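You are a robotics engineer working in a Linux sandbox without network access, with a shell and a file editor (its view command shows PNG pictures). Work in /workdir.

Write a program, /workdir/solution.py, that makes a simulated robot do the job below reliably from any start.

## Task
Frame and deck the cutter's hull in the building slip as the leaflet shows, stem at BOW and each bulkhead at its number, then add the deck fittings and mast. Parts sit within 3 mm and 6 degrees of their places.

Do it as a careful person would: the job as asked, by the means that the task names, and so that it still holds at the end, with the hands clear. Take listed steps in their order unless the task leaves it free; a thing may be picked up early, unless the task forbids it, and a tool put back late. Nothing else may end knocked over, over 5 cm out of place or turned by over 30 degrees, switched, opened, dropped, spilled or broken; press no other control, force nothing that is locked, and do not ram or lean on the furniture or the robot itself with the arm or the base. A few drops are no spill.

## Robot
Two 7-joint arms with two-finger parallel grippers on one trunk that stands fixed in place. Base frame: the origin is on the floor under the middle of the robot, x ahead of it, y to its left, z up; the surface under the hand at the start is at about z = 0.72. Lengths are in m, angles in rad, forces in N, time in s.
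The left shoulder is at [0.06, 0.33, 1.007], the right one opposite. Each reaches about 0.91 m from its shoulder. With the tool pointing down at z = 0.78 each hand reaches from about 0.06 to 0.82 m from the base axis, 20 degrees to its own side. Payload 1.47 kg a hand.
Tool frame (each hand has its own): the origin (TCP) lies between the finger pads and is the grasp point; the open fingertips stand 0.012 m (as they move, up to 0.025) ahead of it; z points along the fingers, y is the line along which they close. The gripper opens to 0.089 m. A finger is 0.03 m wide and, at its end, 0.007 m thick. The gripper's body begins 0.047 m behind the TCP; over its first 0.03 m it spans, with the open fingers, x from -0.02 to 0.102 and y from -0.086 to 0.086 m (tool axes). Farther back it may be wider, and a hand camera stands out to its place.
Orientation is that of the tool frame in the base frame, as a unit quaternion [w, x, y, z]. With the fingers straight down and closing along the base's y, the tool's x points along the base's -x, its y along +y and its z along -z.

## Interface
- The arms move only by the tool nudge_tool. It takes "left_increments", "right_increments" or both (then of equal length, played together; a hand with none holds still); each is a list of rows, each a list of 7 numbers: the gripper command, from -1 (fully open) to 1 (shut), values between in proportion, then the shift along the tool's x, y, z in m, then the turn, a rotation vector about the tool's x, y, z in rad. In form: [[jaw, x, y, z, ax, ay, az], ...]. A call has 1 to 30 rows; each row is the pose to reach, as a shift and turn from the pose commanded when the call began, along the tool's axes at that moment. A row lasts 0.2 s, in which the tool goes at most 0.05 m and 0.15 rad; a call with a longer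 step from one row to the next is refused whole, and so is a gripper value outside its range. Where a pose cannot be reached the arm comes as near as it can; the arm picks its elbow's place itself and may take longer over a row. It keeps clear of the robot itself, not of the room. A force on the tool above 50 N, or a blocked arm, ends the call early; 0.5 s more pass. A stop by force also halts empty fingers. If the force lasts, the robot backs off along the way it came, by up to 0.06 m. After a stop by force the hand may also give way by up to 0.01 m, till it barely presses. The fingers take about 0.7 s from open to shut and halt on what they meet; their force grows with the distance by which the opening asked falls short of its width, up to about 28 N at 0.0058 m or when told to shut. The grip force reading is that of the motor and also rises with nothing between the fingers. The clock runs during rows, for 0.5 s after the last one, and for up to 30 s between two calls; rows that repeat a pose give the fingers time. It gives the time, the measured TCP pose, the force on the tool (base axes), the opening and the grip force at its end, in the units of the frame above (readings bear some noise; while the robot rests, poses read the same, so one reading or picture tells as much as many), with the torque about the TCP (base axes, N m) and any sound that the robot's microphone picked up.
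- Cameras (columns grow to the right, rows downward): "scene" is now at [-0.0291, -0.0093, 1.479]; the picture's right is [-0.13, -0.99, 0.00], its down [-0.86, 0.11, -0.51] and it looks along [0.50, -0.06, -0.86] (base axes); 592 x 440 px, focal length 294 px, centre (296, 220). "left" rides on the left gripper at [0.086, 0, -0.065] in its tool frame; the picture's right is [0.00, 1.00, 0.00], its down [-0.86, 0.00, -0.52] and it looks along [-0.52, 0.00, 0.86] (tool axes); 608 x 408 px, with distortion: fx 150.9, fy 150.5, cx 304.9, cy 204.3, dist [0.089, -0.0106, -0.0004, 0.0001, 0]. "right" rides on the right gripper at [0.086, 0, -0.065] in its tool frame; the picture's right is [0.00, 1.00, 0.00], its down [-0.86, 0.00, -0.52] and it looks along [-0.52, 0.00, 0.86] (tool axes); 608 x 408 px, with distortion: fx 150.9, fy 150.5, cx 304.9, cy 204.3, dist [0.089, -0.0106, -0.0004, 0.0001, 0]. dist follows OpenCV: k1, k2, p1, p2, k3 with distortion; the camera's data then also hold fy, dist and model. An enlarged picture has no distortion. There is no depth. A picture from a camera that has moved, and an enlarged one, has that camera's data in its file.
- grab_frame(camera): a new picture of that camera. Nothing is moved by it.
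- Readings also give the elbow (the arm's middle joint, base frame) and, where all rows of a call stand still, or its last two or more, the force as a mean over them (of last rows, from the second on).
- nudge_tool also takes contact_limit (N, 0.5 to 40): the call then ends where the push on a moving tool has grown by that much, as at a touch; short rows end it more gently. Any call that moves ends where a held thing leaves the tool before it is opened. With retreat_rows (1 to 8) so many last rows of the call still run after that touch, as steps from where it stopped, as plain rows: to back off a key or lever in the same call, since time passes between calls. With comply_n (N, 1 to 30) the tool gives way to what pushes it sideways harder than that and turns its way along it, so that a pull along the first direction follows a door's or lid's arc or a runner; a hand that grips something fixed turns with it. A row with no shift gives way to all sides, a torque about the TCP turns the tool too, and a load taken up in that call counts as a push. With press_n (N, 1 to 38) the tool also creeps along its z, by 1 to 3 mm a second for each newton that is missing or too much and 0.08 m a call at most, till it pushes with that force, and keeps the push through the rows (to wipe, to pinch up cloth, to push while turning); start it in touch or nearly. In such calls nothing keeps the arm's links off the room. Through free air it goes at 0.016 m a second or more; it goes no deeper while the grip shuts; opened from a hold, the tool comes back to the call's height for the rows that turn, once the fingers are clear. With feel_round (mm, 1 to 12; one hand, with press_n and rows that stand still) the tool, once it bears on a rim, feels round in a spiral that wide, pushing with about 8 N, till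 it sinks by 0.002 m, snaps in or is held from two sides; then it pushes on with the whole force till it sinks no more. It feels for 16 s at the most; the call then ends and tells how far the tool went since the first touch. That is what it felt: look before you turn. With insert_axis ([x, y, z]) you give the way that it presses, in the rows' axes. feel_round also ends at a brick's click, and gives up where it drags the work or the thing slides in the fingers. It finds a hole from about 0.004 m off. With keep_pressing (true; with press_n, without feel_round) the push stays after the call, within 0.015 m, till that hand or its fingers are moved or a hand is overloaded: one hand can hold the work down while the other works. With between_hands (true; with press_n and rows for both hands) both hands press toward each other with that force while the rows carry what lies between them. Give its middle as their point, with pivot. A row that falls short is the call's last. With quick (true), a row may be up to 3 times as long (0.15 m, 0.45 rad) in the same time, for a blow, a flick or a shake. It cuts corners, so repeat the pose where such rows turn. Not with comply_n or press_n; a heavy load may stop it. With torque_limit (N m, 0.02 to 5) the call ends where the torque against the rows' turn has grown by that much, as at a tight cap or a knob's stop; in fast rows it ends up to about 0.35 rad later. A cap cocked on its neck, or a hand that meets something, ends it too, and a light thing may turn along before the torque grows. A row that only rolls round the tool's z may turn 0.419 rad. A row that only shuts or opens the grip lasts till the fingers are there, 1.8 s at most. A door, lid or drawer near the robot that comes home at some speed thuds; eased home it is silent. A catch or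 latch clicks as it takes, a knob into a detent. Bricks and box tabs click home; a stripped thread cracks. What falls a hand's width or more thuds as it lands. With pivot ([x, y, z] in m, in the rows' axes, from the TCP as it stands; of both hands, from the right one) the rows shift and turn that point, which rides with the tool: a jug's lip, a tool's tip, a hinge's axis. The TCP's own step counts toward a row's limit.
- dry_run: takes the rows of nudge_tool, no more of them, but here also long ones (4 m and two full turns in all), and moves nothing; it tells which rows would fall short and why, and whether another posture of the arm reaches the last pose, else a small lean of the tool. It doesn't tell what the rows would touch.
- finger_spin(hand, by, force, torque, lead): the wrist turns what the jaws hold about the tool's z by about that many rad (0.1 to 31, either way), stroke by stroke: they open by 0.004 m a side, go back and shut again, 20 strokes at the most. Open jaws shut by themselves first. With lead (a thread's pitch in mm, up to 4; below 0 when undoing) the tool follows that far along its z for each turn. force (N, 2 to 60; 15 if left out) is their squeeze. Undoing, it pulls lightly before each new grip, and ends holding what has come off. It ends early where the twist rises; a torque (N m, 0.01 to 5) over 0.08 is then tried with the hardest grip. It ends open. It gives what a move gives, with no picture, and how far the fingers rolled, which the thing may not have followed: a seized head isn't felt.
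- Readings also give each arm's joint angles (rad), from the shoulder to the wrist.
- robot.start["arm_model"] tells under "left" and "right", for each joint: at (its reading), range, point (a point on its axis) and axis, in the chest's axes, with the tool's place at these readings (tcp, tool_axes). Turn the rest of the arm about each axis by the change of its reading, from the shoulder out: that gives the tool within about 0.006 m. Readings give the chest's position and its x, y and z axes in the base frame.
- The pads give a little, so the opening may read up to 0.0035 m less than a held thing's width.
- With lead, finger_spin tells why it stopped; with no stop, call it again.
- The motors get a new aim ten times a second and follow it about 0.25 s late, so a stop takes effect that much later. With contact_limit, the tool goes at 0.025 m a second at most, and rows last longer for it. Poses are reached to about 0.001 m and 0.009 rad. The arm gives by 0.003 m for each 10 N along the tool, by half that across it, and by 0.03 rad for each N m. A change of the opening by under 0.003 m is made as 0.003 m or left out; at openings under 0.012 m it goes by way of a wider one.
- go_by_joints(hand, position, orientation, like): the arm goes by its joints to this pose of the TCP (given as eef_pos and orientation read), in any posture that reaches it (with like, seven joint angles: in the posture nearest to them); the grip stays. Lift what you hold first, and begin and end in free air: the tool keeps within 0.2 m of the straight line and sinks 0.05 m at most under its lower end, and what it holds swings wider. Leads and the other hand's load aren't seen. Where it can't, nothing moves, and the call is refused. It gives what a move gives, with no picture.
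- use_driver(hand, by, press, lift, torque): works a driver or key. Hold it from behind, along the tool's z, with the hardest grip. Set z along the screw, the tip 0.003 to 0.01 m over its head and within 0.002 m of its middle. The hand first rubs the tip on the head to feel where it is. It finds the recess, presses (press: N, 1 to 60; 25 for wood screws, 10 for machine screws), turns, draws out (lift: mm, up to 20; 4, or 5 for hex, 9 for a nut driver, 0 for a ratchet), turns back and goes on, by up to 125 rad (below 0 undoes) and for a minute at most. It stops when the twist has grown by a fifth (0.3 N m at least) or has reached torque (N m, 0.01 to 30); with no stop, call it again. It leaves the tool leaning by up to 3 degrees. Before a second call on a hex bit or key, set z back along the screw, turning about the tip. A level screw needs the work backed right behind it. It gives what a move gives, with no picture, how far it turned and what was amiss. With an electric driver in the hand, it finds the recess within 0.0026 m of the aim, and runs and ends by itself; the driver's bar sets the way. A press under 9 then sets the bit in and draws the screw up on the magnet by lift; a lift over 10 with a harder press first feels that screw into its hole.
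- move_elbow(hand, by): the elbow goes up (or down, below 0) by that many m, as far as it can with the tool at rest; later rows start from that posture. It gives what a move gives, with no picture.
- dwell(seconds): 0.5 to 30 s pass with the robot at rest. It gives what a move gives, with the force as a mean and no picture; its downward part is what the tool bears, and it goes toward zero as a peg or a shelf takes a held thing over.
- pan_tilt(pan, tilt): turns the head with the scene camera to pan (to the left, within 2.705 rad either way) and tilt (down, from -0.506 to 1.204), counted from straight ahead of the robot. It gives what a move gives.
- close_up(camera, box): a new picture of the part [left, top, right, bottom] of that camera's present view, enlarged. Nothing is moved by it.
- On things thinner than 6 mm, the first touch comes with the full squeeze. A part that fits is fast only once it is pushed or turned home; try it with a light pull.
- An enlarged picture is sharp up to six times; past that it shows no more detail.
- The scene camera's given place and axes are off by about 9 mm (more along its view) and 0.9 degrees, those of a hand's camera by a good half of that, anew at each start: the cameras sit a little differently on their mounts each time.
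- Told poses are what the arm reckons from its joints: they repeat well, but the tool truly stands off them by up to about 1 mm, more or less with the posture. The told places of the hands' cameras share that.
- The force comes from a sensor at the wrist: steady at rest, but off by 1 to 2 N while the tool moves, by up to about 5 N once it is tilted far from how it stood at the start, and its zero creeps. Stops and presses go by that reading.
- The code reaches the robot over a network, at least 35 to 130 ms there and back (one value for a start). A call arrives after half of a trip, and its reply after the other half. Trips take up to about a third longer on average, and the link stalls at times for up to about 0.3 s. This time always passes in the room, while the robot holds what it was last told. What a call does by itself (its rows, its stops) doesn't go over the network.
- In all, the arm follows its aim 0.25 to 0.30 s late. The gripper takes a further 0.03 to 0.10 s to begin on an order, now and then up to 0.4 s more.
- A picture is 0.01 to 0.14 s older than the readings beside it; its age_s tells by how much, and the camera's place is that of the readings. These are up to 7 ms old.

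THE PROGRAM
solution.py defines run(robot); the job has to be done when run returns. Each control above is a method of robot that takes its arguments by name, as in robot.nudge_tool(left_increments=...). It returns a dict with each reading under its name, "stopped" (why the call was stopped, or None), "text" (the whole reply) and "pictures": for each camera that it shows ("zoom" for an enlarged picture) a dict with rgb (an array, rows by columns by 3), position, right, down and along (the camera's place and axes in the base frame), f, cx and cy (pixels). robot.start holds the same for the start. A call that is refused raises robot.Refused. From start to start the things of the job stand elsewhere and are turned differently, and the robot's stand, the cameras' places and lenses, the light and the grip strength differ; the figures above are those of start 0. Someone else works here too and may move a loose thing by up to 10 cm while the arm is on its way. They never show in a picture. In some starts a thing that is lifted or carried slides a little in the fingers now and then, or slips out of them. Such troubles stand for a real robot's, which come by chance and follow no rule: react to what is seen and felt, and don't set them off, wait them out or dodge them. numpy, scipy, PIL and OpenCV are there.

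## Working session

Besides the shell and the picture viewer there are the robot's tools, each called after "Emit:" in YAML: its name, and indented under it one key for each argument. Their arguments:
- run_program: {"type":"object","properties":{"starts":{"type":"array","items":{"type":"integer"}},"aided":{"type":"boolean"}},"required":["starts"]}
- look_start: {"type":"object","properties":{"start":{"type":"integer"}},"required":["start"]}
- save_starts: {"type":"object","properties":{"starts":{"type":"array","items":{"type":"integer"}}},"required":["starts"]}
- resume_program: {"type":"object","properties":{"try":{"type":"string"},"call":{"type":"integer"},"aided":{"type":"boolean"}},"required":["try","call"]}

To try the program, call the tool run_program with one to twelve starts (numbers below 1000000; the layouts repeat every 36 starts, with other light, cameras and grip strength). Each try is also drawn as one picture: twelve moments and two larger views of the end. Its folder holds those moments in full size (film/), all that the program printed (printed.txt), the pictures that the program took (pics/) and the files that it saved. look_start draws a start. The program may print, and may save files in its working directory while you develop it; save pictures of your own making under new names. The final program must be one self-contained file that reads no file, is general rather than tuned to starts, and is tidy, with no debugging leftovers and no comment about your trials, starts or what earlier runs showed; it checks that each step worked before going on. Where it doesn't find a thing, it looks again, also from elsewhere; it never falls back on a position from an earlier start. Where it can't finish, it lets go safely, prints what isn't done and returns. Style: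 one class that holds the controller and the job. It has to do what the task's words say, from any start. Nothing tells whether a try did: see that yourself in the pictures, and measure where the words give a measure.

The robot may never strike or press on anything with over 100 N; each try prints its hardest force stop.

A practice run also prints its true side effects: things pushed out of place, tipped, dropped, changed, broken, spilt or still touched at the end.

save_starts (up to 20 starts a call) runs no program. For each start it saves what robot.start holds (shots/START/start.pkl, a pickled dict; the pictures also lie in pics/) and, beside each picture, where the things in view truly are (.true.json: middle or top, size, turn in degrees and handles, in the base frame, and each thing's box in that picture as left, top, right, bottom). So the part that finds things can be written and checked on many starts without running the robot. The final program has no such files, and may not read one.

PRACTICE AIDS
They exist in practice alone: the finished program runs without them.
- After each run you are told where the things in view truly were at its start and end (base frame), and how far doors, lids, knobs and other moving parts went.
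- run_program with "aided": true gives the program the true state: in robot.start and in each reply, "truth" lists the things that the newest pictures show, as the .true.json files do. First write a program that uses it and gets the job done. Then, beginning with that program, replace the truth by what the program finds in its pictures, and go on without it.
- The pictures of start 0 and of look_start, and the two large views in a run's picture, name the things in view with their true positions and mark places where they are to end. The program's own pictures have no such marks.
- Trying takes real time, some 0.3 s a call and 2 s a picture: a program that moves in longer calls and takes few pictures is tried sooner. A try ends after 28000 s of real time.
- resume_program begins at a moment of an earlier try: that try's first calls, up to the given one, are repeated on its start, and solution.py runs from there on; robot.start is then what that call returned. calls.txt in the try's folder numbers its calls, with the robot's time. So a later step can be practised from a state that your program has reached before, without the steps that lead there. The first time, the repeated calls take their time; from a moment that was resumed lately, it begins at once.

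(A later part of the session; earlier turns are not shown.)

```bash
cd /workdir && ls && wc -l src/* dev/*.py && cat mk.sh
```

```text
dev
mk.sh
mont.py
pics
runs
shots
solution.py
src
start0
tab.py
   184 src/a_geom.py
   305 src/b_kit.py
   210 src/c_vision.py
   148 src/c_with_scan.py
   196 src/d_arm.py
   189 src/e_job.py
    99 src/f_plan.py
   153 src/g_hand.py
    54 dev/base.py
    21 dev/dbg.py
    52 dev/e1.py
    32 dev/e2.py
    38 dev/e3.py
    14 dev/e4.py
    11 dev/e5.py
    20 dev/e6.py
    17 dev/e7.py
    21 dev/geo.py
    50 dev/gridcal.py
    54 dev/lib.py
     8 dev/lib2.py
    89 dev/log.py
    13 dev/mont.py
    26 dev/ortho.py
    23 dev/pnp.py
    18 dev/replay.py
    20 dev/shapes0.py
    19 dev/show.py
     7 dev/t1.py
    12 dev/t10.py
    15 dev/t11.py
    15 dev/t12.py
    20 dev/t13.py
     9 dev/t14.py
    10 dev/t15.py
     9 dev/t16.py
    13 dev/t17.py
     8 dev/t18.py
     8 dev/t19.py
    17 dev/t2.py
     8 dev/t20.py
    13 dev/t21.py
    13 dev/t3.py
    20 dev/t4.py
    31 dev/t5.py
    54 dev/t6.py
    18 dev/t7.py
    18 dev/t8.py
    18 dev/t9.py
  2420 total
#!/bin/bash
cd /workdir; cat src/[a-z]_*.py "$@" > solution.py; python3 -c "import ast;ast.parse(open('solution.py').read())"
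```

```bash
cd /workdir && cat src/a_geom.py src/b_kit.py
```

```text
import heapq
from itertools import islice, product
from types import SimpleNamespace

import cv2
import numpy as np
from scipy.optimize import least_squares
from scipy.spatial import KDTree
from scipy.spatial.transform import Rotation

MM = 0.001
DEG = np.pi / 180
UP = np.array([0.0, 0.0, 1.0])


# ---------------------------------------------------------------- poses

def pose(position=(0, 0, 0), rotation=None):
    T = np.eye(4)
    T[:3, 3] = position
    if rotation is not None:
        T[:3, :3] = rotation
    return T


def shift(x=0.0, y=0.0, z=0.0):
    return pose((x, y, z))


def turn(x=0.0, y=0.0, z=0.0):
    return pose(rotation=Rotation.from_rotvec([x, y, z]).as_matrix())


def from_vector(v):
    """The pose with shift v[:3] and rotation vector v[3:]."""
    return shift(*v[:3]) @ turn(*v[3:])


def to_vector(T):
    return np.r_[T[:3, 3], Rotation.from_matrix(T[:3, :3]).as_rotvec()]


def inv(T):
    return pose(-T[:3, :3].T @ T[:3, 3], T[:3, :3].T)


def apply(T, points):
    return np.asarray(points) @ T[:3, :3].T + T[:3, 3]


def adjoint(T):
    """Carries a small shift and turn from the axes of a pose into the axes that it is given in."""
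    R = T[:3, :3]
    return np.block([[R, np.cross(T[:3, 3], R.T).T], [np.zeros((3, 3)), R]])


def unit(v):
    return v / np.maximum(np.linalg.norm(v, axis=-1, keepdims=True), 1e-12)


def yaw_of(T):
    return np.arctan2(T[1, 0] - T[0, 1], T[0, 0] + T[1, 1])


def gap(A, B):
    """Distance and angle between two poses."""
    v = to_vector(inv(A) @ B)
    return np.linalg.norm(v[:3]), np.linalg.norm(v[3:])


# ---------------------------------------------------------------- solid models (given in mm)

PLANES = {"x": (1, 2, 0), "y": (0, 2, 1), "z": (0, 1, 2)}
CELL = 0.25
COLOURS = [None, "white", "pane", "ply", "red", "yellow"]


def rectangle(u0, u1, v0, v1):
    return [(u0, v0), (u1, v0), (u1, v1), (u0, v1)]


def circle(u, v, radius, corners=20):
    angles = np.arange(corners) * 2 * np.pi / corners
    return list(zip(u + radius * np.cos(angles), v + radius * np.sin(angles)))


def mirrored(half):
    """A whole outline from the half of it on the positive side of its first coordinate."""
    return list(half) + [(-u, v) for u, v in reversed(half) if u > 0]


def prism(axis, outline, low, high, colour=None, rim=None, holes=(), edges=True, flare=1.0):
    """An outline with holes, drawn out along an axis and wider by flare at the low end.
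    Its sides have the colour rim."""
    loops = []
    for k, loop in enumerate([outline, *holes]):
        loop = np.array(loop, float)
        area = np.sum(loop[:, 0] * np.roll(loop[:, 1], -1) - loop[:, 1] * np.roll(loop[:, 0], -1))
        loops.append(loop if (area > 0) == (k == 0) else loop[::-1])
    corner = np.r_[loops[0].min(0), low]
    far = np.r_[loops[0].max(0), high]
    mask = np.zeros(np.ceil((far - corner)[1::-1] / CELL).astype(int) + 1, np.uint8)
    cv2.fillPoly(mask, [np.round((loop - corner[:2]) / CELL).astype(np.int32) for loop in loops], 1)
    mask = cv2.erode(mask, np.ones((3, 3)), borderValue=0)
    return SimpleNamespace(axes=np.eye(3)[list(PLANES[axis])], loops=loops, corner=corner, far=far,
                           mask=mask, colour=colour, rim=rim or colour, edges=edges, flare=flare)


def box(x0, x1, y0, y1, z0, z1, colour=None, **more):
    return prism("z", rectangle(x0, x1, y0, y1), z0, z1, colour, **more)


def prism_edges(solid):
    """Rows of: both ends, and the normal and breadth of the two faces that meet there."""
    rows = []
    low, high = solid.corner[2], solid.far[2]
    for loop in solid.loops:
        along = np.roll(loop, -1, 0) - loop
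        length = np.linalg.norm(along, axis=1)
        normal = np.c_[unit(along)[:, ::-1] * (1, -1), np.zeros(len(loop))]
        for k, (a, b) in enumerate(zip(loop, loop + along)):
            rows.append([(*a * solid.flare, low), (*b * solid.flare, low), -UP, normal[k], 50, high - low])
            rows.append([(*a, high), (*b, high), UP, normal[k], 50, high - low])
            rows.append([(*a * solid.flare, low), (*a, high), normal[k - 1], normal[k], length[k - 1], length[k]])
    return [np.r_[(np.array(row[:4]) @ solid.axes).ravel(), row[4:]] for row in rows]


def prism_skin(solid):
    """Points about a millimetre apart all over a prism, and the index of the colour of each."""
    low, high = solid.corner[2], solid.far[2]
    face = np.argwhere(solid.mask[2::4, 2::4])[:, ::-1] + 0.5 + solid.corner[:2]
    rim = np.vstack([np.linspace(a, b, int(np.linalg.norm(b - a)) + 2)
                     for loop in solid.loops for a, b in zip(loop, np.roll(loop, -1, 0))])
    layers = [(face, low, solid.colour), (face, high, solid.colour)]
    layers += [(rim, level, solid.rim) for level in np.linspace(low + 0.6, high - 0.6, int(high - low) + 1)]
    return np.vstack([np.c_[np.c_[flat, np.full(len(flat), level)] @ solid.axes * MM,
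                            np.full(len(flat), COLOURS.index(colour) - 1)] for flat, level, colour in layers])


def model(solids, marks=()):
    """A part made of prisms and of printed patches, each given as (corners, normal, colour)."""
    rows = [row for solid in solids if solid.edges for row in prism_edges(solid)]
    skin = np.vstack([prism_skin(solid) for solid in solids])
    for corners, normal, colour in marks:
        rows += [np.r_[a, b, normal, normal, 50, 50] for a, b in zip(corners, np.roll(corners, -1, 0))]
        within = np.abs(skin[:, :3] / MM - corners.mean(0)) < np.ptp(corners, axis=0) / 2 + (1, 3, 1.5)
        skin[within.all(1), 3] = COLOURS.index(colour) - 1
    rows = np.array(rows)
    length = np.linalg.norm(rows[:, 3:6] - rows[:, :3], axis=1)
    count = np.where(length < 0.6, 0, np.ceil(np.minimum(length / 1.5, 2.2 * np.sqrt(length)))).astype(int)
    edge = np.repeat(np.arange(len(rows)), count)
    fraction = np.concatenate([(np.arange(n) + 0.75) / (n + 0.5) for n in count])
    start, end = rows[edge, :3], rows[edge, 3:6]
    normals = rows[edge, 6:12].reshape(-1, 2, 3)
    bend = np.sum(normals[:, 0] * normals[:, 1], 1)
    points = (start + (end - start) * fraction[:, None]) * MM
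    corners = np.vstack([np.c_[s.loops[0], np.full(len(s.loops[0]), w)] @ s.axes
                         for s in solids for w in (s.corner[2], s.far[2])]) * MM
    return SimpleNamespace(solids=solids, marks=marks, points=points, tangents=unit(end - start),
                           normals=normals, breadths=rows[edge, 12:] * MM, corners=corners,
                           rounded=(bend > 0.85) & (bend < 0.99999), rows=rows, edge=edge, fraction=fraction,
                           skin=skin[:, :3], hues=skin[:, 3].astype(int))


def hidden(points, eye, bodies):
    """Which points lie in, or from the eye behind, one of the bodies, given as (model, pose)."""
    result = np.zeros(len(points), bool)
    steps = np.linspace(0.02, 0.98, 14)[:, None, None]
    for shape, T in bodies:
        local, local_eye = apply(inv(T), points) / MM, apply(inv(T), eye) / MM
        for solid in shape.solids:
            start = local @ solid.axes.T
            ray = solid.axes @ local_eye - start
            ray[np.abs(ray) < 1e-9] = 1e-9
            inset = min(0.2, (solid.far[2] - solid.corner[2]) / 4)
            a, b = (solid.corner + inset - start) / ray, (solid.far - inset - start) / ray
            enter = np.maximum(np.minimum(a, b).max(1), 0)
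            leave = np.minimum(np.maximum(a, b).min(1), 1)
            k = np.flatnonzero((enter < leave) & ~result)
            if len(k):
                t = enter[k, None] + steps * (leave - enter)[k, None]
                cell = np.round((start[k, :2] + t * ray[k, :2] - solid.corner[:2]) / CELL).astype(int)
                result[k] = solid.mask[cell[..., 1], cell[..., 0]].any(0)
    return result


# ---------------------------------------------------------------- the kit (mm; x to the bow, z up)

SLOTS = {number: 198.0 - 38 * number for number in range(1, 10)}
SECTIONS = {1: (62, 1.7), 2: (84, 2.03), 3: (100, 2.42), 4: (110, 2.89), 5: (114, 3.27),
            6: (106, 2.59), 7: (96, 2.08), 8: (88, 1.63), 9: (76, 1.38)}  # beam and fullness
TRANSOM_SLOT = -170.0
SHEER = 70.0
DECK = 75.0
MAST_AT = 65.0
TABLE = 0.72
MAT = TABLE + 0.009


def slip_model():
    rail = [(2.75, 0), (17.9, 0), (17.9, 2), (7.05, 2), (7.05, 13.4), (4.25, 13.4), (2.75, 10.3)]
    solids = [box(-197, 213, -44.9, 44.9, -13.5, 0, "white"),
              prism("y", [(180.5, 0), (190, 0), (190, 9), (183, 9), (180.5, 5.8)], -7, 7),
              prism("y", [(-180.5, 0), (-188, 0), (-188, 13.2), (-183, 13.2), (-180.5, 10)], -7, 7)]
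    for side in (1, -1):
        solids.append(prism("x", [(side * y, z) for y, z in rail], -175, 175))
        solids += [prism("z", circle(x, side * 13, 2.85, 12), 2, 3.4) for x in (-163, -49, 65, 141)]
    return model(solids)


def notch(middle, half, top, floor, chamfer):
    """The corners of a slot with a chamfered mouth, from its positive side to its negative one."""
    lip = top - np.sign(top - floor) * chamfer
    return [(middle + half + chamfer, top), (middle + half, lip), (middle + half, floor),
            (middle - half, floor), (middle - half, lip), (middle - half - chamfer, top)]


def keel_model():
    outline = [(-180, SHEER), (-180, 0), (180, 0), (180, 11), (190, 22.2), (202, 48.2), (206, 82), (197, 82),
               (197, SHEER)]
    for x in [*SLOTS.values(), TRANSOM_SLOT]:
        outline += notch(x, 2.77, SHEER, 44, 1.2)
    step = rectangle(MAST_AT - 5.35, MAST_AT + 5.35, -5.35, 5.35)
    return model([prism("y", outline, -2.5, 2.5, "ply", "red"),
                  box(MAST_AT - 9, MAST_AT + 9, -9, 9, 36.2, SHEER, "red", holes=[step]),
                  *[prism("z", circle(x, 0, 2), SHEER, 78, edges=False) for x in (-158, -44, -19, 180)]])


def frame_model(beam, fullness, colour="ply", notched=True):
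    """A bulkhead or the transom. Its origin is the middle of its top edge."""
    depths = np.array([54, 52, 49, 45, 40, 34, 27, 19, 10, 0])
    side = 8 + (beam / 2 - 8) * (1 - (depths / 54) ** fullness) ** 0.85
    half = [(0, -26), (2.85, -26), (2.85, -52.8), (4.05, -54), *zip(side, -depths)]
    half += notch(20, 3.3, 0, -10.1, 1) if notched else []
    return model([prism("x", mirrored(half), -2.5, 2.5, colour, "red")])


def deck_model(stations, holes, openings):
    """A deck from its half breadths, round holes and openings. Its origin is on the middle of its top."""
    middle = (stations[0][0] + stations[-1][0]) / 2
    outline = [(x - middle, y) for y, x in mirrored([(y, x) for x, y in stations])]
    loops = [circle(x - middle, 0, radius, 16) for x, radius in holes]
    loops += [rectangle(x - middle - a, x - middle + a, -b, b) for x, a, b in openings]
    return model([prism("z", outline, -5, 0, "ply", "red", holes=loops)])


def aft_deck_model():
    return deck_model([(-173, 33), (-144, 38), (-106, 44), (-68, 48.3), (-30.3, 53)], [(-158, 2.25), (-44, 2.25)],
                      [(-120, 14.15, 13.15), (-72, 17.15, 16.15)])


def fore_deck_model():
    return deck_model([(-29.7, 53), (8, 57), (46, 55), (84, 50), (122, 42), (160, 31), (180, 19.2), (194.2, 6)],
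                      [(-19, 2.25), (180, 2.25), (MAST_AT, 5.4)], [(14, 22.15, 19.15), (132, 8.15, 20.15)])


def block(half_length, half_breadth, low, high, colour=None):
    return box(-half_length, half_length, -half_breadth, half_breadth, low, high, colour)


def plug(half_length, half_breadth):
    """The chamfered foot of a fitting."""
    outline = rectangle(-half_length, half_length, -half_breadth, half_breadth)
    return [prism("z", outline, -3.7, 0, "ply"),
            prism("z", outline, -4.7, -3.7, "ply", flare=1 - 1 / np.array([half_length, half_breadth]))]


def windlass_model():
    return model([*plug(8, 20), block(10.9, 22.9, 0, 2.9, "red"),
                  box(-4.9, 4.9, 17, 22.9, 2.9, 21.8, "red"), box(-4.9, 4.9, -22.9, -17, 2.9, 21.8, "red"),
                  prism("y", circle(0, 13, 6, 8), -17, 17, "red", edges=False)])


def grating_model():
    holes = [np.c_[rectangle(x - 1.4, x + 1.4, y - 1.4, y + 1.4), np.full(4, 11.2)]
             for x in range(-18, 19, 6) for y in range(-15, 16, 6)]
    return model([*plug(22, 19), block(24.8, 21.8, 0, 9.6), block(23, 20, 9.6, 11.2, "yellow")],
                 [(corners, UP, "yellow") for corners in holes])


def companion_model():
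    return model([*plug(17, 16), block(19.8, 18.75, 0, 17.2, "red"), block(20.85, 19.85, 17.2, 19.2, "red")])


def skylight_model():
    panes = [np.array(rectangle(x - 4.1, x + 4.1, side * 3, side * 13.4)) for x in (-10, 0, 10) for side in (1, -1)]
    return model([*plug(14, 13), prism("x", mirrored([(0, 17.15), (16, 11.05), (16, 0)]), -17, 17, "white")],
                 [(np.c_[pane, 17.2 - 0.381 * np.abs(pane[:, 1])],
                   unit(np.array([0, 0.381 * np.sign(pane[0, 1]), 1])), "pane") for pane in panes])


def stringer_model():
    return model([block(165, 3, -10, 0, "red")])


def mast_model():
    return model([prism("z", circle(0, 0, 4.25), 0, 136, "yellow", flare=1.2), prism("z", circle(0, 0, 4.1), 136, 157.5)])


# ---------------------------------------------------------------- the robot's build

SHOULDERS = {"left": np.array([0.06, 0.33, 1.007]), "right": np.array([0.06, -0.33, 1.007])}
OTHER = {"left": "right", "right": "left"}
OPEN = 0.0887
CEILING = 1.06
MOUNT = pose((0.086, 0, -0.065), Rotation.from_matrix([[0, -0.8564, -0.5163], [1, 0, 0],
                                                       [0, -0.5163, 0.8564]]).as_matrix())


def fingertip(opening):
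    """How far the fingertips stand ahead of the TCP: they swing on 55 mm links."""
    return np.sqrt(0.055 ** 2 - (0.0355 - (OPEN - opening) / 2) ** 2) - 0.030


def fingers_model(opening):
    inner, tip = opening / 2 / MM + 0.2, fingertip(opening) / MM + 1.5
    outline = [(inner, tip), (inner + 9, tip), (inner + 22, tip - 40), (inner + 50, -50), (inner, -50)]
    return model([box(-42, 42, -45, 45, -130, -47),
                  *[prism("x", [(side * y, z) for y, z in outline], -17, 17) for side in (1, -1)]])


def pointing_down(position, azimuth):
    """The tool pose with the fingers straight down and the hand's camera toward an azimuth."""
    return pose(position) @ turn(z=azimuth) @ turn(x=np.pi)


def azimuth_of(T):
    return np.arctan2(T[1, 0] + T[0, 1], T[0, 0] - T[1, 1])


def wrap(angle):
    return (angle + np.pi) % (2 * np.pi) - np.pi


def heading(hand, position):
    return np.arctan2(*(position - SHOULDERS[hand])[1::-1])


def wrist_turn(hand, T):
    """The last joint's angle from the middle of its range, with the elbow up."""
    return wrap(azimuth_of(T) - heading(hand, T[:3, 3]))


def stretch(hand, T):
    """The distance from shoulder to wrist at a tool pose."""
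    shoulder = apply(inv(T), SHOULDERS[hand])
    return np.hypot(np.hypot(*shoulder[:2]) - 0.076, shoulder[2] + 0.247)


def ease(hand, T):
    """The room (m) that an arm has left to its limits at a tool pose; below 0 it cannot get there."""
    span = stretch(hand, T)
    return min(0.645 - span, span - 0.11, 0.15 * (2.85 - abs(wrist_turn(hand, T))))


def within_reach(hand, T):
    """A tool pose, shifted toward or away from the shoulder as far as the arm needs."""
    outward = unit((T[:3, 3] - SHOULDERS[hand]) * (1, 1, 0))
    for _ in range(60):
        span = stretch(hand, T)
        if 0.17 < span < 0.625:
            break
        T = pose(0.01 * np.sign(0.4 - span) * outward) @ T
    return T


def parking(hand):
    return pointing_down((0.36, 1.4 * SHOULDERS[hand][1], 1.03), 0)


def raised(T, height):
    return shift(z=height) @ T


def backed_off(T, distance):
    """A tool pose moved upward in the plane of its pads."""
    return pose(distance * unit(UP - T[2, 1] * T[:3, 1])) @ T


def lowest_of_hand(T, opening):
    y, z = opening / 2 + 0.007, fingertip(opening)
    corners = [(0.015, y, z), (-0.015, y, z), (0.022, y + 0.035, -0.047), (-0.022, y + 0.035, -0.047),
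               (0.108, 0.035, -0.047), (-0.055, 0.055, -0.11), (-0.065, 0.065, -0.27)]
    return apply(T, np.r_[corners, np.multiply(corners, (1, -1, 1))])[:, 2].min()


def room(T, opening, points):
    """How far, up to 0.03 m, the nearest of some points is from a hand."""
    points = points[points[:, 2] > lowest_of_hand(T, opening) - 0.03]
    x, y, z = apply(inv(T), points).T
    back, out = fingertip(opening) - z, np.abs(y) - opening / 2
    finger = np.max([np.abs(x) - 0.015, -out, out - 0.007 - 0.3 * np.maximum(back, 0), -back], 0)
    links = np.max([np.abs(x) - 0.022, out - 0.042, z + 0.047], 0)
    camera = np.max([np.abs(x - 0.054) - 0.054, np.abs(y) - 0.035, z + 0.047], 0)
    wrist = np.maximum(np.hypot(x, y) - 0.065, z + 0.09)
    return np.min([finger, links, camera, wrist], initial=0.03)


# ---------------------------------------------------------------- the parts and how to hold them

def holds(centre, azimuth, width, gape, depths, leans=(0,), sides=(0,), cost=0.0):
    """Ways to hold a part at a point (mm), with the hand's camera toward an azimuth (degrees) or opposite.
    The fingers come wider than the part by gape, and their tips go past the point by one of the depths."""
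    centre = np.multiply(centre, MM)
    return [SimpleNamespace(pose=pointing_down(centre, (azimuth + flip) * DEG) @ turn(y=lean * DEG)
                            @ shift(x=side * MM, z=depth * MM - fingertip(width * MM)),
                            width=width * MM, opening=(width + gape) * MM, cost=cost + 0.4 * rank + 0.1 * abs(side),
                            family=(*centre, azimuth))
            for flip in (0, 180) for lean in leans for rank, depth in enumerate(depths) for side in sides]


def new_part(name, shape, place, base, ways, rest, entry, caught, lift=30, twins=2, pads=((0, 0, 0),), kind=None):
    """A part of the kit (mm). It goes to a place in the hull, on a base part. Rest is its height over the mat as it
    comes, and lift how far to raise it from there. It goes in from entry above its place, and cannot miss any
    more from caught above it. It looks alike in so many twins about its z, and may be pressed on its pads."""
    return SimpleNamespace(name=name, kind=kind or name, shape=shape, place=pose(np.multiply(place, MM)), base=base,
                           holds=ways, rest=rest * MM, entry=entry * MM, caught=caught * MM, lift=lift * MM,
                           twins=[turn(z=2 * np.pi * k / twins) for k in range(twins)], pads=np.multiply(pads, MM),
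                           pose=None, sure=False, done=False, racked=kind != "fitting", setbacks=[])


def kit(slip):
    """The parts in the leaflet's order."""
    keel = new_part("keel", keel_model(), (0, 0, 0), slip, holds((10, 0, 58), 0, 5, 20, (16,), (0, -15, 15)),
                    rest=0, entry=20, caught=6, lift=40, twins=1, pads=[(-125, 0, SHEER), (140, 0, SHEER)])
    frames = [(f"bulkhead {number}", frame_model(*SECTIONS[number]), x) for number, x in SLOTS.items()]
    frames.append(("transom", frame_model(66, 1.15, "red", notched=False), TRANSOM_SLOT))
    parts = [keel]
    for name, shape, x in frames:
        ways = [way for y in (26, -26) for way in holds((0, y, -8), 90, 5, 11, (12, 6), (0, -15, 15, -30, 30))]
        parts.append(new_part(name, shape, (x, 0, SHEER), keel, ways, rest=54, entry=60, caught=20, lift=60,
                              kind="frame"))
    shape = stringer_model()
    for name, y in (("port stringer", 20), ("starboard stringer", -20)):
        parts.append(new_part(name, shape, (-2.3, y, SHEER), keel, holds((29.3, 0, -3), 0, 6, 8, (3,)),
                              rest=18, entry=15, caught=7, pads=[(x - 8.7, 0, 0) for x in (-133, -57, 19, 95, 171)],
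                              kind="stringer"))
    aft = new_part("aft deck", aft_deck_model(), (-101.65, 0, DECK), keel,
                   [way for y in (32.9, -32.9) for way in holds((29.65, y, -2), 0, 33.5, 7, (2,))],
                   rest=17, entry=14, caught=3, twins=1, pads=[(-42, 0, 0), (4, 0, 0)], kind="deck")
    fore = new_part("fore deck", fore_deck_model(), (82.25, 0, DECK), keel,
                    [way for y in (38.1, -38.1) for way in holds((-68.25, y, -2), 0, 37.85, 8, (2,))],
                    rest=17, entry=14, caught=3, twins=1, pads=[(-35, 0, 0), (15, 0, 0), (78, 0, 0)], kind="deck")
    parts += [aft, fore]
    leans = range(-165, 166, 15)
    for name, shape, x, deck, middle, top, breadth, length in (
            ("windlass", windlass_model(), 132, fore, 12, 21.8, 45.8, 14),
            ("grating", grating_model(), 14, fore, 11, 11.2, 43.6, 49.6),
            ("skylight", skylight_model(), -120, aft, 11, 17.1, 32, 34),
            ("companion", companion_model(), -72, aft, 15, 19.2, 39.7, 41.7)):
        ways = holds((0, 0, middle), 0, breadth, 14, (8, 5, 2), leans, (0, -8, 8))
        ways += holds((0, 0, middle), 90, length, 14, (8, 5, 2), leans, (0, -8, 8), 2.0 if name == "windlass" else 0.3)
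        parts.append(new_part(name, shape, (x, 0, DECK), deck, ways, rest=4.7, entry=10, caught=2.5,
                              pads=[(0, 0, top)], kind="fitting"))
    ways = [way for azimuth in range(0, 180, 45) for way in holds((0, 0, 147), azimuth, 8.2, 16, (9,), (0, -15, 15))]
    parts.append(new_part("mast", mast_model(), (MAST_AT, 0, 40), fore, ways, rest=1.5, entry=42, caught=20,
                          lift=35, twins=8, pads=[(0, 0, 157.5)]))
    return parts


def attitudes(part):
    """The ways in which a part may come to rest, each with the height of its origin over the mat."""
    ways = [(np.eye(4), part.rest)]
    if part.kind == "fitting":
        turns = [(tilt * np.cos(a), tilt * np.sin(a)) for tilt in (20, 38) for a in np.arange(4) * np.pi / 4]
        for x, y in [*turns, (0, 100), (90, 0), (180, 0)]:
            attitude = turn(x * DEG, y * DEG)
            ways.append((attitude, -apply(attitude, part.shape.corners)[:, 2].min() - 0.006))
    return ways


def look_alikes(part):
    """Turns of a part after which it looks nearly, but not quite, the same."""
    if part.kind == "fitting":
        return [np.eye(4), turn(z=np.pi / 2)]
    return [np.eye(4)] if len(part.twins) > 1 else [np.eye(4), turn(z=np.pi)]


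def tilt_of(T):
    return np.arccos(np.clip(T[2, 2], -1, 1))


def nearest_twin(part, T, like):
    return min((T @ twin for twin in part.twins), key=lambda other: gap(other, like)[1])


def sag(load):
    """How far an end of a held part may hang lower than it was last seen."""
    return 0.005 + 0.2 * np.abs(apply(load.held, load.part.shape.corners)[:, 0]).max()
```

```bash
cd /workdir && cat src/c_vision.py src/c_with_scan.py
```

```text
# ---------------------------------------------------------------- fitting models to pictures

def project(view, points):
    """Pixels and depths of points of the base frame."""
    local = apply(inv(view.camera), points)
    depth = np.maximum(local[..., 2], 1e-4)
    return view.f * local[..., :2] / depth[..., None] + view.centre, depth


def in_picture(view, pixels, margin):
    size = np.array(view.image.shape[1::-1])
    return np.all((pixels >= margin) & (pixels <= size - 1 - margin), axis=-1)


def visible_edges(view, shape, T, others, most=700):
    """Indices of the edge points of a model that show as a clean line in a view."""
    eye = view.camera[:3, 3]
    points = apply(T, shape.points)
    pixels, depth = project(view, points)
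    sight = unit(apply(inv(T), eye) - shape.points)
    facing = np.einsum("nkd,nd->nk", shape.normals, sight)
    breadth = facing * shape.breadths * (view.f / depth)[:, None]
    front = breadth > 0.7
    sliver = (front & (breadth < 3.0)).any(1)
    outline = (facing[:, 0] > 0) != (facing[:, 1] > 0)
    lengthwise = np.abs(np.sum(shape.tangents * sight, 1)) > 0.96
    keep = np.where(shape.rounded, outline, front.any(1) & ~sliver) & ~lengthwise
    index = np.flatnonzero(keep & in_picture(view, pixels, 4) & (depth > 0.02))
    index = index[~hidden(points[index], eye, [(shape, T), *others, *view.fingers])]
    if len(index) > most:
        index = index[np.linspace(0, len(index) - 1, most).astype(int)]
    return index


def edge_profiles(view, shape, T, index, reach):
    """For edge points: the edge strength across each, out to reach (m), and how many
    pixels the point goes across for each unit of a small shift and turn of the model."""
    local = shape.points[index]
    points = apply(T, local)
    pixels, depth = project(view, points)
    along = unit(project(view, points + 1e-4 * shape.tangents[index] @ T[:3, :3].T)[0] - pixels)
    across = along[:, ::-1] * (1, -1)
    slope = np.c_[across * view.f, -np.sum(across * (pixels - view.centre), 1)] / depth[:, None]
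    slope = slope @ view.camera[:3, :3].T @ T[:3, :3]
    radius = int(np.clip(reach * view.f / np.median(depth), 4, 70))
    offsets = np.arange(-radius - 1, radius + 2)[None, :, None]
    colours = 0
    for slide in (-1.5, 0, 1.5):
        grid = ((pixels + slide * along)[:, None] + offsets * across[:, None]).astype(np.float32)
        colours = colours + cv2.remap(view.image, grid, None, cv2.INTER_LINEAR,
                                      borderMode=cv2.BORDER_REPLICATE) / 3
    strength = np.linalg.norm(colours[:, 2:] - colours[:, :-2], axis=2) / 2
    return strength, np.c_[slope, np.cross(local, slope)], radius


def edge_peaks(strength, radius, keep=6):
    """Places (pixels from the middle) and weights of the strongest edges in each profile."""
    before, middle, after = strength[:, :-2], strength[:, 1:-1], strength[:, 2:]
    height = np.where((middle >= before) & (middle > after), middle, 0)
    fine = 0.5 * (before - after) / np.minimum(before - 2 * middle + after, -1e-9)
    order = np.argsort(-height, axis=1)[:, :keep]
    place = order + 1 - radius + np.clip(np.take_along_axis(fine, order, 1), -0.5, 0.5)
    return place, edge_weight(np.take_along_axis(height, order, 1))


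def edge_weight(strength):
    return strength ** 2 / (strength ** 2 + 0.022 ** 2)


def sway(shape, spread):
    """How far a model's corners go at most with each column of a spread."""
    moves = spread[:3].T[:, None] + np.cross(spread[3:].T[:, None], shape.corners)
    return np.linalg.norm(moves, axis=2).max(1)


def importance(slopes):
    """Weights of edge points, more for the few that tell what the many others leave open."""
    leverage = np.sum(slopes @ np.linalg.inv(slopes.T @ slopes + 30 * np.eye(6)) * slopes, 1)
    weights = np.minimum((leverage / (leverage.mean() + 1e-9) + 1e-9) ** 0.75, 6)
    return weights / weights.sum()


def search(views, shape, T, spread, others):
    """A few different poses near T, within about 2.5 times the spread, whose edges lie well on the pictures'."""
    reach = 2.5 * np.linalg.norm(sway(shape, spread))
    tables = []
    for view in views:
        index = visible_edges(view, shape, T, others, 500 // len(views) + 100)
        if len(index) > 5:
            strength, slope, radius = edge_profiles(view, shape, T, index, reach)
            weight = edge_weight(strength).astype(np.float32)
            tables.append((weight - cv2.blur(weight, (21, 1)), slope @ spread, radius))
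    if not tables:
        return [T]
    slopes = np.vstack([table[1] for table in tables])
    counts = importance(slopes)
    metric = (slopes.T * counts) @ slopes
    counts = np.split(counts, np.cumsum([len(table[1]) for table in tables])[:-1])
    random = np.random.default_rng(0)
    trials = np.r_[np.zeros((1, 6)), random.normal(size=(3000, 6)) * random.uniform(0.3, 1.6, (3000, 1))]
    for blur, keep in ((2.5, 30), (1.8, 20), (1.2, 10), (0.8, 3)):
        score = -0.002 * np.sum(trials ** 2, 1)
        for (weight, slope, radius), count in zip(tables, counts):
            soft = cv2.GaussianBlur(weight, (0, 0), blur, sigmaY=0.01) * np.sqrt(blur)
            column = np.clip(np.round(trials @ slope.T + radius), 0, 2 * radius).astype(int)
            score = score + soft[np.arange(len(soft)), column] @ count
        trials, leaders = trials[np.argsort(-score)], []
        while len(trials) and len(leaders) < keep:
            leaders.append(trials[0])
            apart = trials - trials[0]
            trials = trials[np.sum(apart @ metric * apart, 1) > 2.0]
        jitter = random.normal(size=(1200, 6)) * blur / 7 * random.random((1200, 1))
        trials = np.r_[leaders, np.resize(leaders, (1200, 6)) + jitter]
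    return [T @ from_vector(spread @ leader) for leader in leaders]


def refine(views, shape, T, guess, spread, others):
    """Draw a model's edges onto the nearest edges of the pictures. Gives the pose, its covariance,
    and the share of the model's edge points that lie on an edge, in all views and in the worst."""
    prior = np.linalg.inv(spread @ spread.T)
    for widths in ((2.2, 1.8, 1.5), (1.8, 1.4, 1.1), (1.1, 0.9, 0.7, 0.7)):
        places, weights, slopes = [], [], []
        for view in views:
            index = visible_edges(view, shape, T, others)
            if len(index) > 5:
                strength, slope, radius = edge_profiles(view, shape, T, index, 0)
                place, weight = edge_peaks(strength, radius)
                places.append(place), weights.append(weight), slopes.append(slope)
        if not places:
            return SimpleNamespace(pose=guess, covariance=spread @ spread.T, share=0.0, worst=0.0, count=0)
        place, weight, slope = map(np.concatenate, (places, weights, slopes))
        step, strayed = np.zeros(6), to_vector(inv(guess) @ T)
        for width in widths:
            miss = place - (slope @ step)[:, None]
            claim = weight * np.exp(-0.5 * (miss / width) ** 2)
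            claim /= claim.sum(1, keepdims=True) + 0.25
            trust = min(1.0, 60 / len(slope)) / (0.6 * width) ** 2
            information = trust * (slope.T * claim.sum(1)) @ slope + prior
            pull = trust * slope.T @ np.sum(claim * miss, 1) - prior @ (strayed + step)
            step = step + np.linalg.solve(information, pull)
        T = T @ from_vector(step)
    miss = place - (slope @ step)[:, None]
    hits = np.max(weight * (np.abs(miss) < 1.0), 1)
    each = np.split(hits, np.cumsum([len(rows) for rows in slopes])[:-1])
    worst = min((np.mean(rows) for rows in each if len(rows) > 30), default=np.mean(hits))
    return SimpleNamespace(pose=T, covariance=np.linalg.inv(information), share=hits @ importance(slope @ spread),
                           worst=worst, count=len(hits))


def shrunk(view, factor):
    image = cv2.resize(view.image, None, fx=1 / factor, fy=1 / factor, interpolation=cv2.INTER_AREA)
    return SimpleNamespace(**{**vars(view), "image": cv2.GaussianBlur(image, (0, 0), 0.5), "f": view.f / factor,
                              "centre": (view.centre + 0.5) / factor - 0.5})


def fit(views, shape, guess, doubt, others=(), pivot=np.eye(4)):
    """Fit a model's edges to pictures, in smaller copies first if the guess is loose. The doubt
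    tells how far off it may be, as shifts (mm) and turns (degrees) of a pivot on the model."""
    spread = adjoint(pivot) * np.multiply(doubt, [MM] * 3 + [DEG] * 3)
    scale = max(view.f / np.linalg.norm(view.camera[:3, 3] - guess[:3, 3]) for view in views)
    factor = min(4, int(scale * sway(shape, spread).max() / 3))
    if factor > 1:
        small, starts = [shrunk(view, factor) for view in views], []
        for T in search(small, shape, guess, spread, others):
            rough = refine(small, shape, T, guess, spread, others)
            wider = np.linalg.inv(4 * rough.covariance) + np.linalg.inv(spread @ spread.T)
            starts += search(views, shape, rough.pose, np.linalg.cholesky(np.linalg.inv(wider)), others)[:1]
    else:
        starts = search(views, shape, guess, spread, others)
    return best([refine(views, shape, T, guess, spread, others) for T in starts])


def loosely(shape, distance):
    """The doubt of a pose that may be off by a distance (mm) at any end of a model."""
    return np.r_[[distance] * 3, np.minimum(distance * MM / sway(shape, np.eye(6))[3:] / DEG, 1.5 * distance)]


def best(fits):
    return max(fits, key=lambda found: found.share)


def make_view(picture, correction):
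    axes = np.array([picture["right"], picture["down"], picture["along"]]).T
    told = pose(picture["position"], Rotation.from_matrix(axes).as_matrix())
    image = cv2.GaussianBlur(np.log(picture["rgb"].astype(np.float32) + 25), (0, 0), 0.7)
    return SimpleNamespace(image=image, rgb=picture["rgb"], told=told, camera=told @ correction, f=picture["f"],
                           centre=np.array([picture["cx"], picture["cy"]]) - 0.5, masked=[])


def solve_mount(views, fits):
    """How a hand's camera sits off its told place, from fits of one thing that rests level in
    its views. Gives that correction, the thing's pose and the worst miss in standard deviations."""
    seen = [inv(view.camera) @ found.pose for view, found in zip(views, fits)]
    scales = []
    for view, found in zip(views, fits):
        wobble = adjoint(inv(found.pose) @ view.tool) * ([0.0004] * 3 + [0.001] * 3)
        scales.append(np.linalg.inv(np.linalg.cholesky(9 * found.covariance + wobble @ wobble.T)))

    def thing(x):
        return pose(fits[0].pose[:3, 3] + x[6:9]) @ turn(z=yaw_of(fits[0].pose) + x[9])

    def misses(x):
        return np.array([scale @ to_vector(inv(thing(x)) @ view.told @ from_vector(x[:6]) @ T)
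                         for view, T, scale in zip(views, seen, scales)])

    x = least_squares(lambda x: np.r_[misses(x).ravel(), x[:3] / 0.008, x[3:6] / 0.008], np.zeros(10),
                      loss="soft_l1", x_scale=0.001).x
    return from_vector(x[:6]), thing(x), np.abs(misses(x)).max()


# ---------------------------------------------------------------- finding things by colour

# Ranges of redness, yellowness and brightness, counted from the mat's, and of darkness within
# a bright frame; then how soft their limits are.
ANY = (-9, 9)
HUES = {"white": ((0.08, 0.22), (-0.05, 0.12), (0.55, 9), ANY), "pane": ((-0.5, 0.08), (-0.2, 0.1), (-0.4, 9), (0.5, 9)),
        "ply": ((0.31, 0.43), (0.10, 0.22), ANY, ANY), "red": ((0.52, 9), (-9, 0.15), ANY, ANY),
        "yellow": ((0.27, 0.5), (0.33, 9), ANY, ANY)}
SOFTNESS = (0.05, 0.06, 0.15, 0.15)


def tints(rgb):
    """Redness, yellowness and brightness of each pixel, on a logarithmic scale."""
    red, green, blue = np.log(cv2.GaussianBlur(rgb.astype(np.float32), (0, 0), 0.8) + 4).transpose(2, 0, 1)
    return np.dstack([red - green, red - blue - 1.7 * (red - green), (red + green + blue) / 3])


def mat_tint(rgb):
    """The tint of the mat, which is the least red thing in a wide picture."""
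    tint = tints(rgb).reshape(-1, 3)
    tint = tint[tint[:, 2] > 3.5]
    return np.median(tint[tint[:, 0] < np.percentile(tint[:, 0], 20)], axis=0)


def colour_maps(view, mat):
    """How well each pixel agrees with each of the kit's colours, from 0 to 1. Panes take in the bars between them."""
    tint = tints(view.rgb) - mat
    scale = view.f / (view.camera[2, 3] - MAT)
    pane, bar = (cv2.getStructuringElement(cv2.MORPH_ELLIPSE, [2 * int(radius * scale) + 3] * 2)
                 for radius in (0.006, 0.004))
    tint = np.dstack([tint, cv2.morphologyEx(tint[..., 2], cv2.MORPH_BLACKHAT, pane)])
    misses = [(tint - np.clip(tint, *np.array(ranges).T)) / SOFTNESS for ranges in HUES.values()]
    maps = np.exp(-0.5 * np.sum(np.square(misses), -1)).astype(np.float32)
    maps[1] = cv2.morphologyEx(maps[1], cv2.MORPH_CLOSE, bar)
    return maps


def blank(view, shape, T):
    """Take the pixels of a part that has been found out of a view's colour maps."""
    pixels = project(view, apply(T, shape.skin[::2]))[0]
    column, row = np.round(pixels[in_picture(view, pixels, 0)]).astype(int).T
    mask = np.zeros(view.maps.shape[1:], np.uint8)
    mask[row, column] = 1
    view.maps = view.maps * (1 - cv2.dilate(mask, np.ones((5, 5))))


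def signature(shape, attitude):
    """For a part that rests in an attitude: points that show it from above and points beside
    it, each with the index of the colour that the former should have and the latter not."""
    random = np.random.default_rng(0)
    points = apply(attitude, shape.skin)
    cells = np.round(points[:, :2] / 0.002).astype(int)
    cells -= cells.min(0) - 6
    tops = np.full(cells.max(0) + 7, -1.0)
    np.maximum.at(tops, tuple(cells.T), points[:, 2])
    free = (tops == -1).astype(np.uint8)
    away = cv2.distanceTransform(free, cv2.DIST_L2, 3) - cv2.distanceTransform(1 - free, cv2.DIST_L2, 3)
    shown = (points[:, 2] > tops[tuple(cells.T)] - 0.0005) & (shape.hues >= 0)
    shown = random.permutation(np.flatnonzero(shown if shown.any() else shape.hues >= 0))[:4000]
    ring = np.argwhere((away > 1.5) & (away < 3.5))
    side = np.round(np.arctan2(*np.gradient(away))[tuple(ring.T)] * 2 / np.pi).astype(int) % 4
    odds = 1 / np.bincount(side)[side]
    ring = (random.choice(ring, 100, p=odds / odds.sum()) - cells[0]) * 0.002 + points[0, :2]
    apart = np.linalg.norm(points[shown, :2] - ring[:, None], axis=2)
    nearest = shown[np.argmin(apart + random.uniform(0, 0.02, apart.shape), axis=1)]
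    inside = np.c_[shown[:50], nearest[:50]].ravel()
    return (points[inside], shape.hues[inside]), (np.c_[ring, points[nearest, 2]], shape.hues[nearest])


def likeness(views, marks, places, count=100):
    """How much the views look like a signature at places (rows of x, y, z and yaw)."""
    cos, sin = np.cos(places[:, 3:]), np.sin(places[:, 3:])
    means = []
    for points, colours in marks:
        x, y, z = points[:count].T
        world = np.dstack([cos * x - sin * y, sin * x + cos * y, 0 * cos + z]) + places[:, None, :3]
        total, weight = 0.003, 0.01
        for view in views:
            pixels = project(view, world)[0]
            seen = in_picture(view, pixels, 0)
            column, row = np.round(pixels * seen[..., None]).astype(int).transpose(2, 0, 1)
            steep = seen * unit(view.camera[:3, 3] - places[:, :3])[:, 2:] ** 6
            total, weight = total + steep * view.maps[colours[:count], row, column], weight + steep
        means.append(np.mean(total / weight, 1))
    return means[0] - means[1]


def scan(views, shape, attitude, height, most=20000, keep=4):
    """The poses, with their likeness, at which the views best show a part that rests in an
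    attitude with its origin at a height."""
    random = np.random.default_rng(0)
    marks = signature(shape, attitude)
    points, colours = marks[0]
    colour = min(set(colours), key=lambda k: sum(view.maps[k].sum() for view in views) / np.sum(colours == k) ** 2)
    places = []
    for view in views:
        odds = view.maps[colour].ravel().astype(float) ** 2 + 1e-9
        draws = int(np.clip(3 * odds.sum(), 30, most))
        row, column = np.divmod(random.choice(len(odds), draws, p=odds / odds.sum()), view.maps.shape[2])
        rays = np.c_[(np.c_[column, row] - view.centre) / view.f, np.ones(draws)] @ view.camera[:3, :3].T
        anchor, yaw = random.choice(points[colours == colour], draws), random.uniform(0, 2 * np.pi, draws)
        eye = view.camera[:3, 3]
        hits = eye + rays * ((height + anchor[:, 2] - eye[2]) / np.minimum(rays[:, 2], -0.1))[:, None]
        drawn = np.c_[hits - Rotation.from_rotvec(np.outer(yaw, UP)).apply(anchor), yaw]
        places.append(drawn[np.argsort(-likeness([view], marks, drawn, 16))[:draws // 60 + 10]])
    places = np.vstack(places)
    radius = np.linalg.norm(points[:, :2], axis=1).max() + 0.005
    for step in (0.012, 0.008, 0.004, 0.002, 0.001):
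        score = likeness(views, marks, places)
        order, leaders = np.argsort(-score), []
        while len(order) and len(leaders) < 2 * keep:
            leaders.append(order[0])
            order = order[np.linalg.norm(places[order, :2] - places[order[0], :2], axis=1) > 0.02]
        found = [(score[k], pose(places[k, :3]) @ turn(z=places[k, 3]) @ attitude) for k in leaders[:keep]]
        jitter = random.normal(size=(100 * len(leaders), 4)) * (step, step, 0, step / radius)
        places = np.r_[places[leaders], np.repeat(places[leaders], 100, 0) + jitter * random.random(jitter.shape) ** 2]
    return found


def colouring(views, shape, T, others):
    """How well the pictures have a model's colours where it would show."""
    index = np.flatnonzero(shape.hues >= 0)
    index = np.random.default_rng(0).choice(index, 600)
    points, agreement = apply(T, shape.skin[index]), [np.zeros(5)]
    for view in views:
        pixels = project(view, points)[0]
        shown = in_picture(view, pixels, 0) & ~hidden(points, view.camera[:3, 3], [(shape, T), *others, *view.fingers])
        column, row = np.round(pixels[shown]).astype(int).T
        agreement.append(view.maps[shape.hues[index[shown]], row, column])
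    return np.concatenate(agreement).mean()


def beam_match(views, shape, T):
    """How sharply the red top edge of a frame ends where its model's does."""
    half = shape.corners[:, 1].max()
    points = apply(T, [(x, side * (half + step), 0) for step in (-0.0013, 0.0013) for side in (1, -1)
                       for x in (-0.001, 0.001)])
    total, weight = 0, 1e-9
    for view in views:
        pixels = project(view, points)[0]
        if in_picture(view, pixels, 1).all():
            colours = cv2.remap(view.image, pixels[None].astype(np.float32), None, cv2.INTER_LINEAR)[0]
            redness = colours[:, 0] - colours[:, 1]
            steep = 1.001 - abs(unit(view.camera[:3, 3] - T[:3, 3]) @ T[:3, 1])
            total, weight = total + steep ** 4 * (redness[:4].mean() - redness[4:].mean()), weight + steep ** 4
    return total / weight
```

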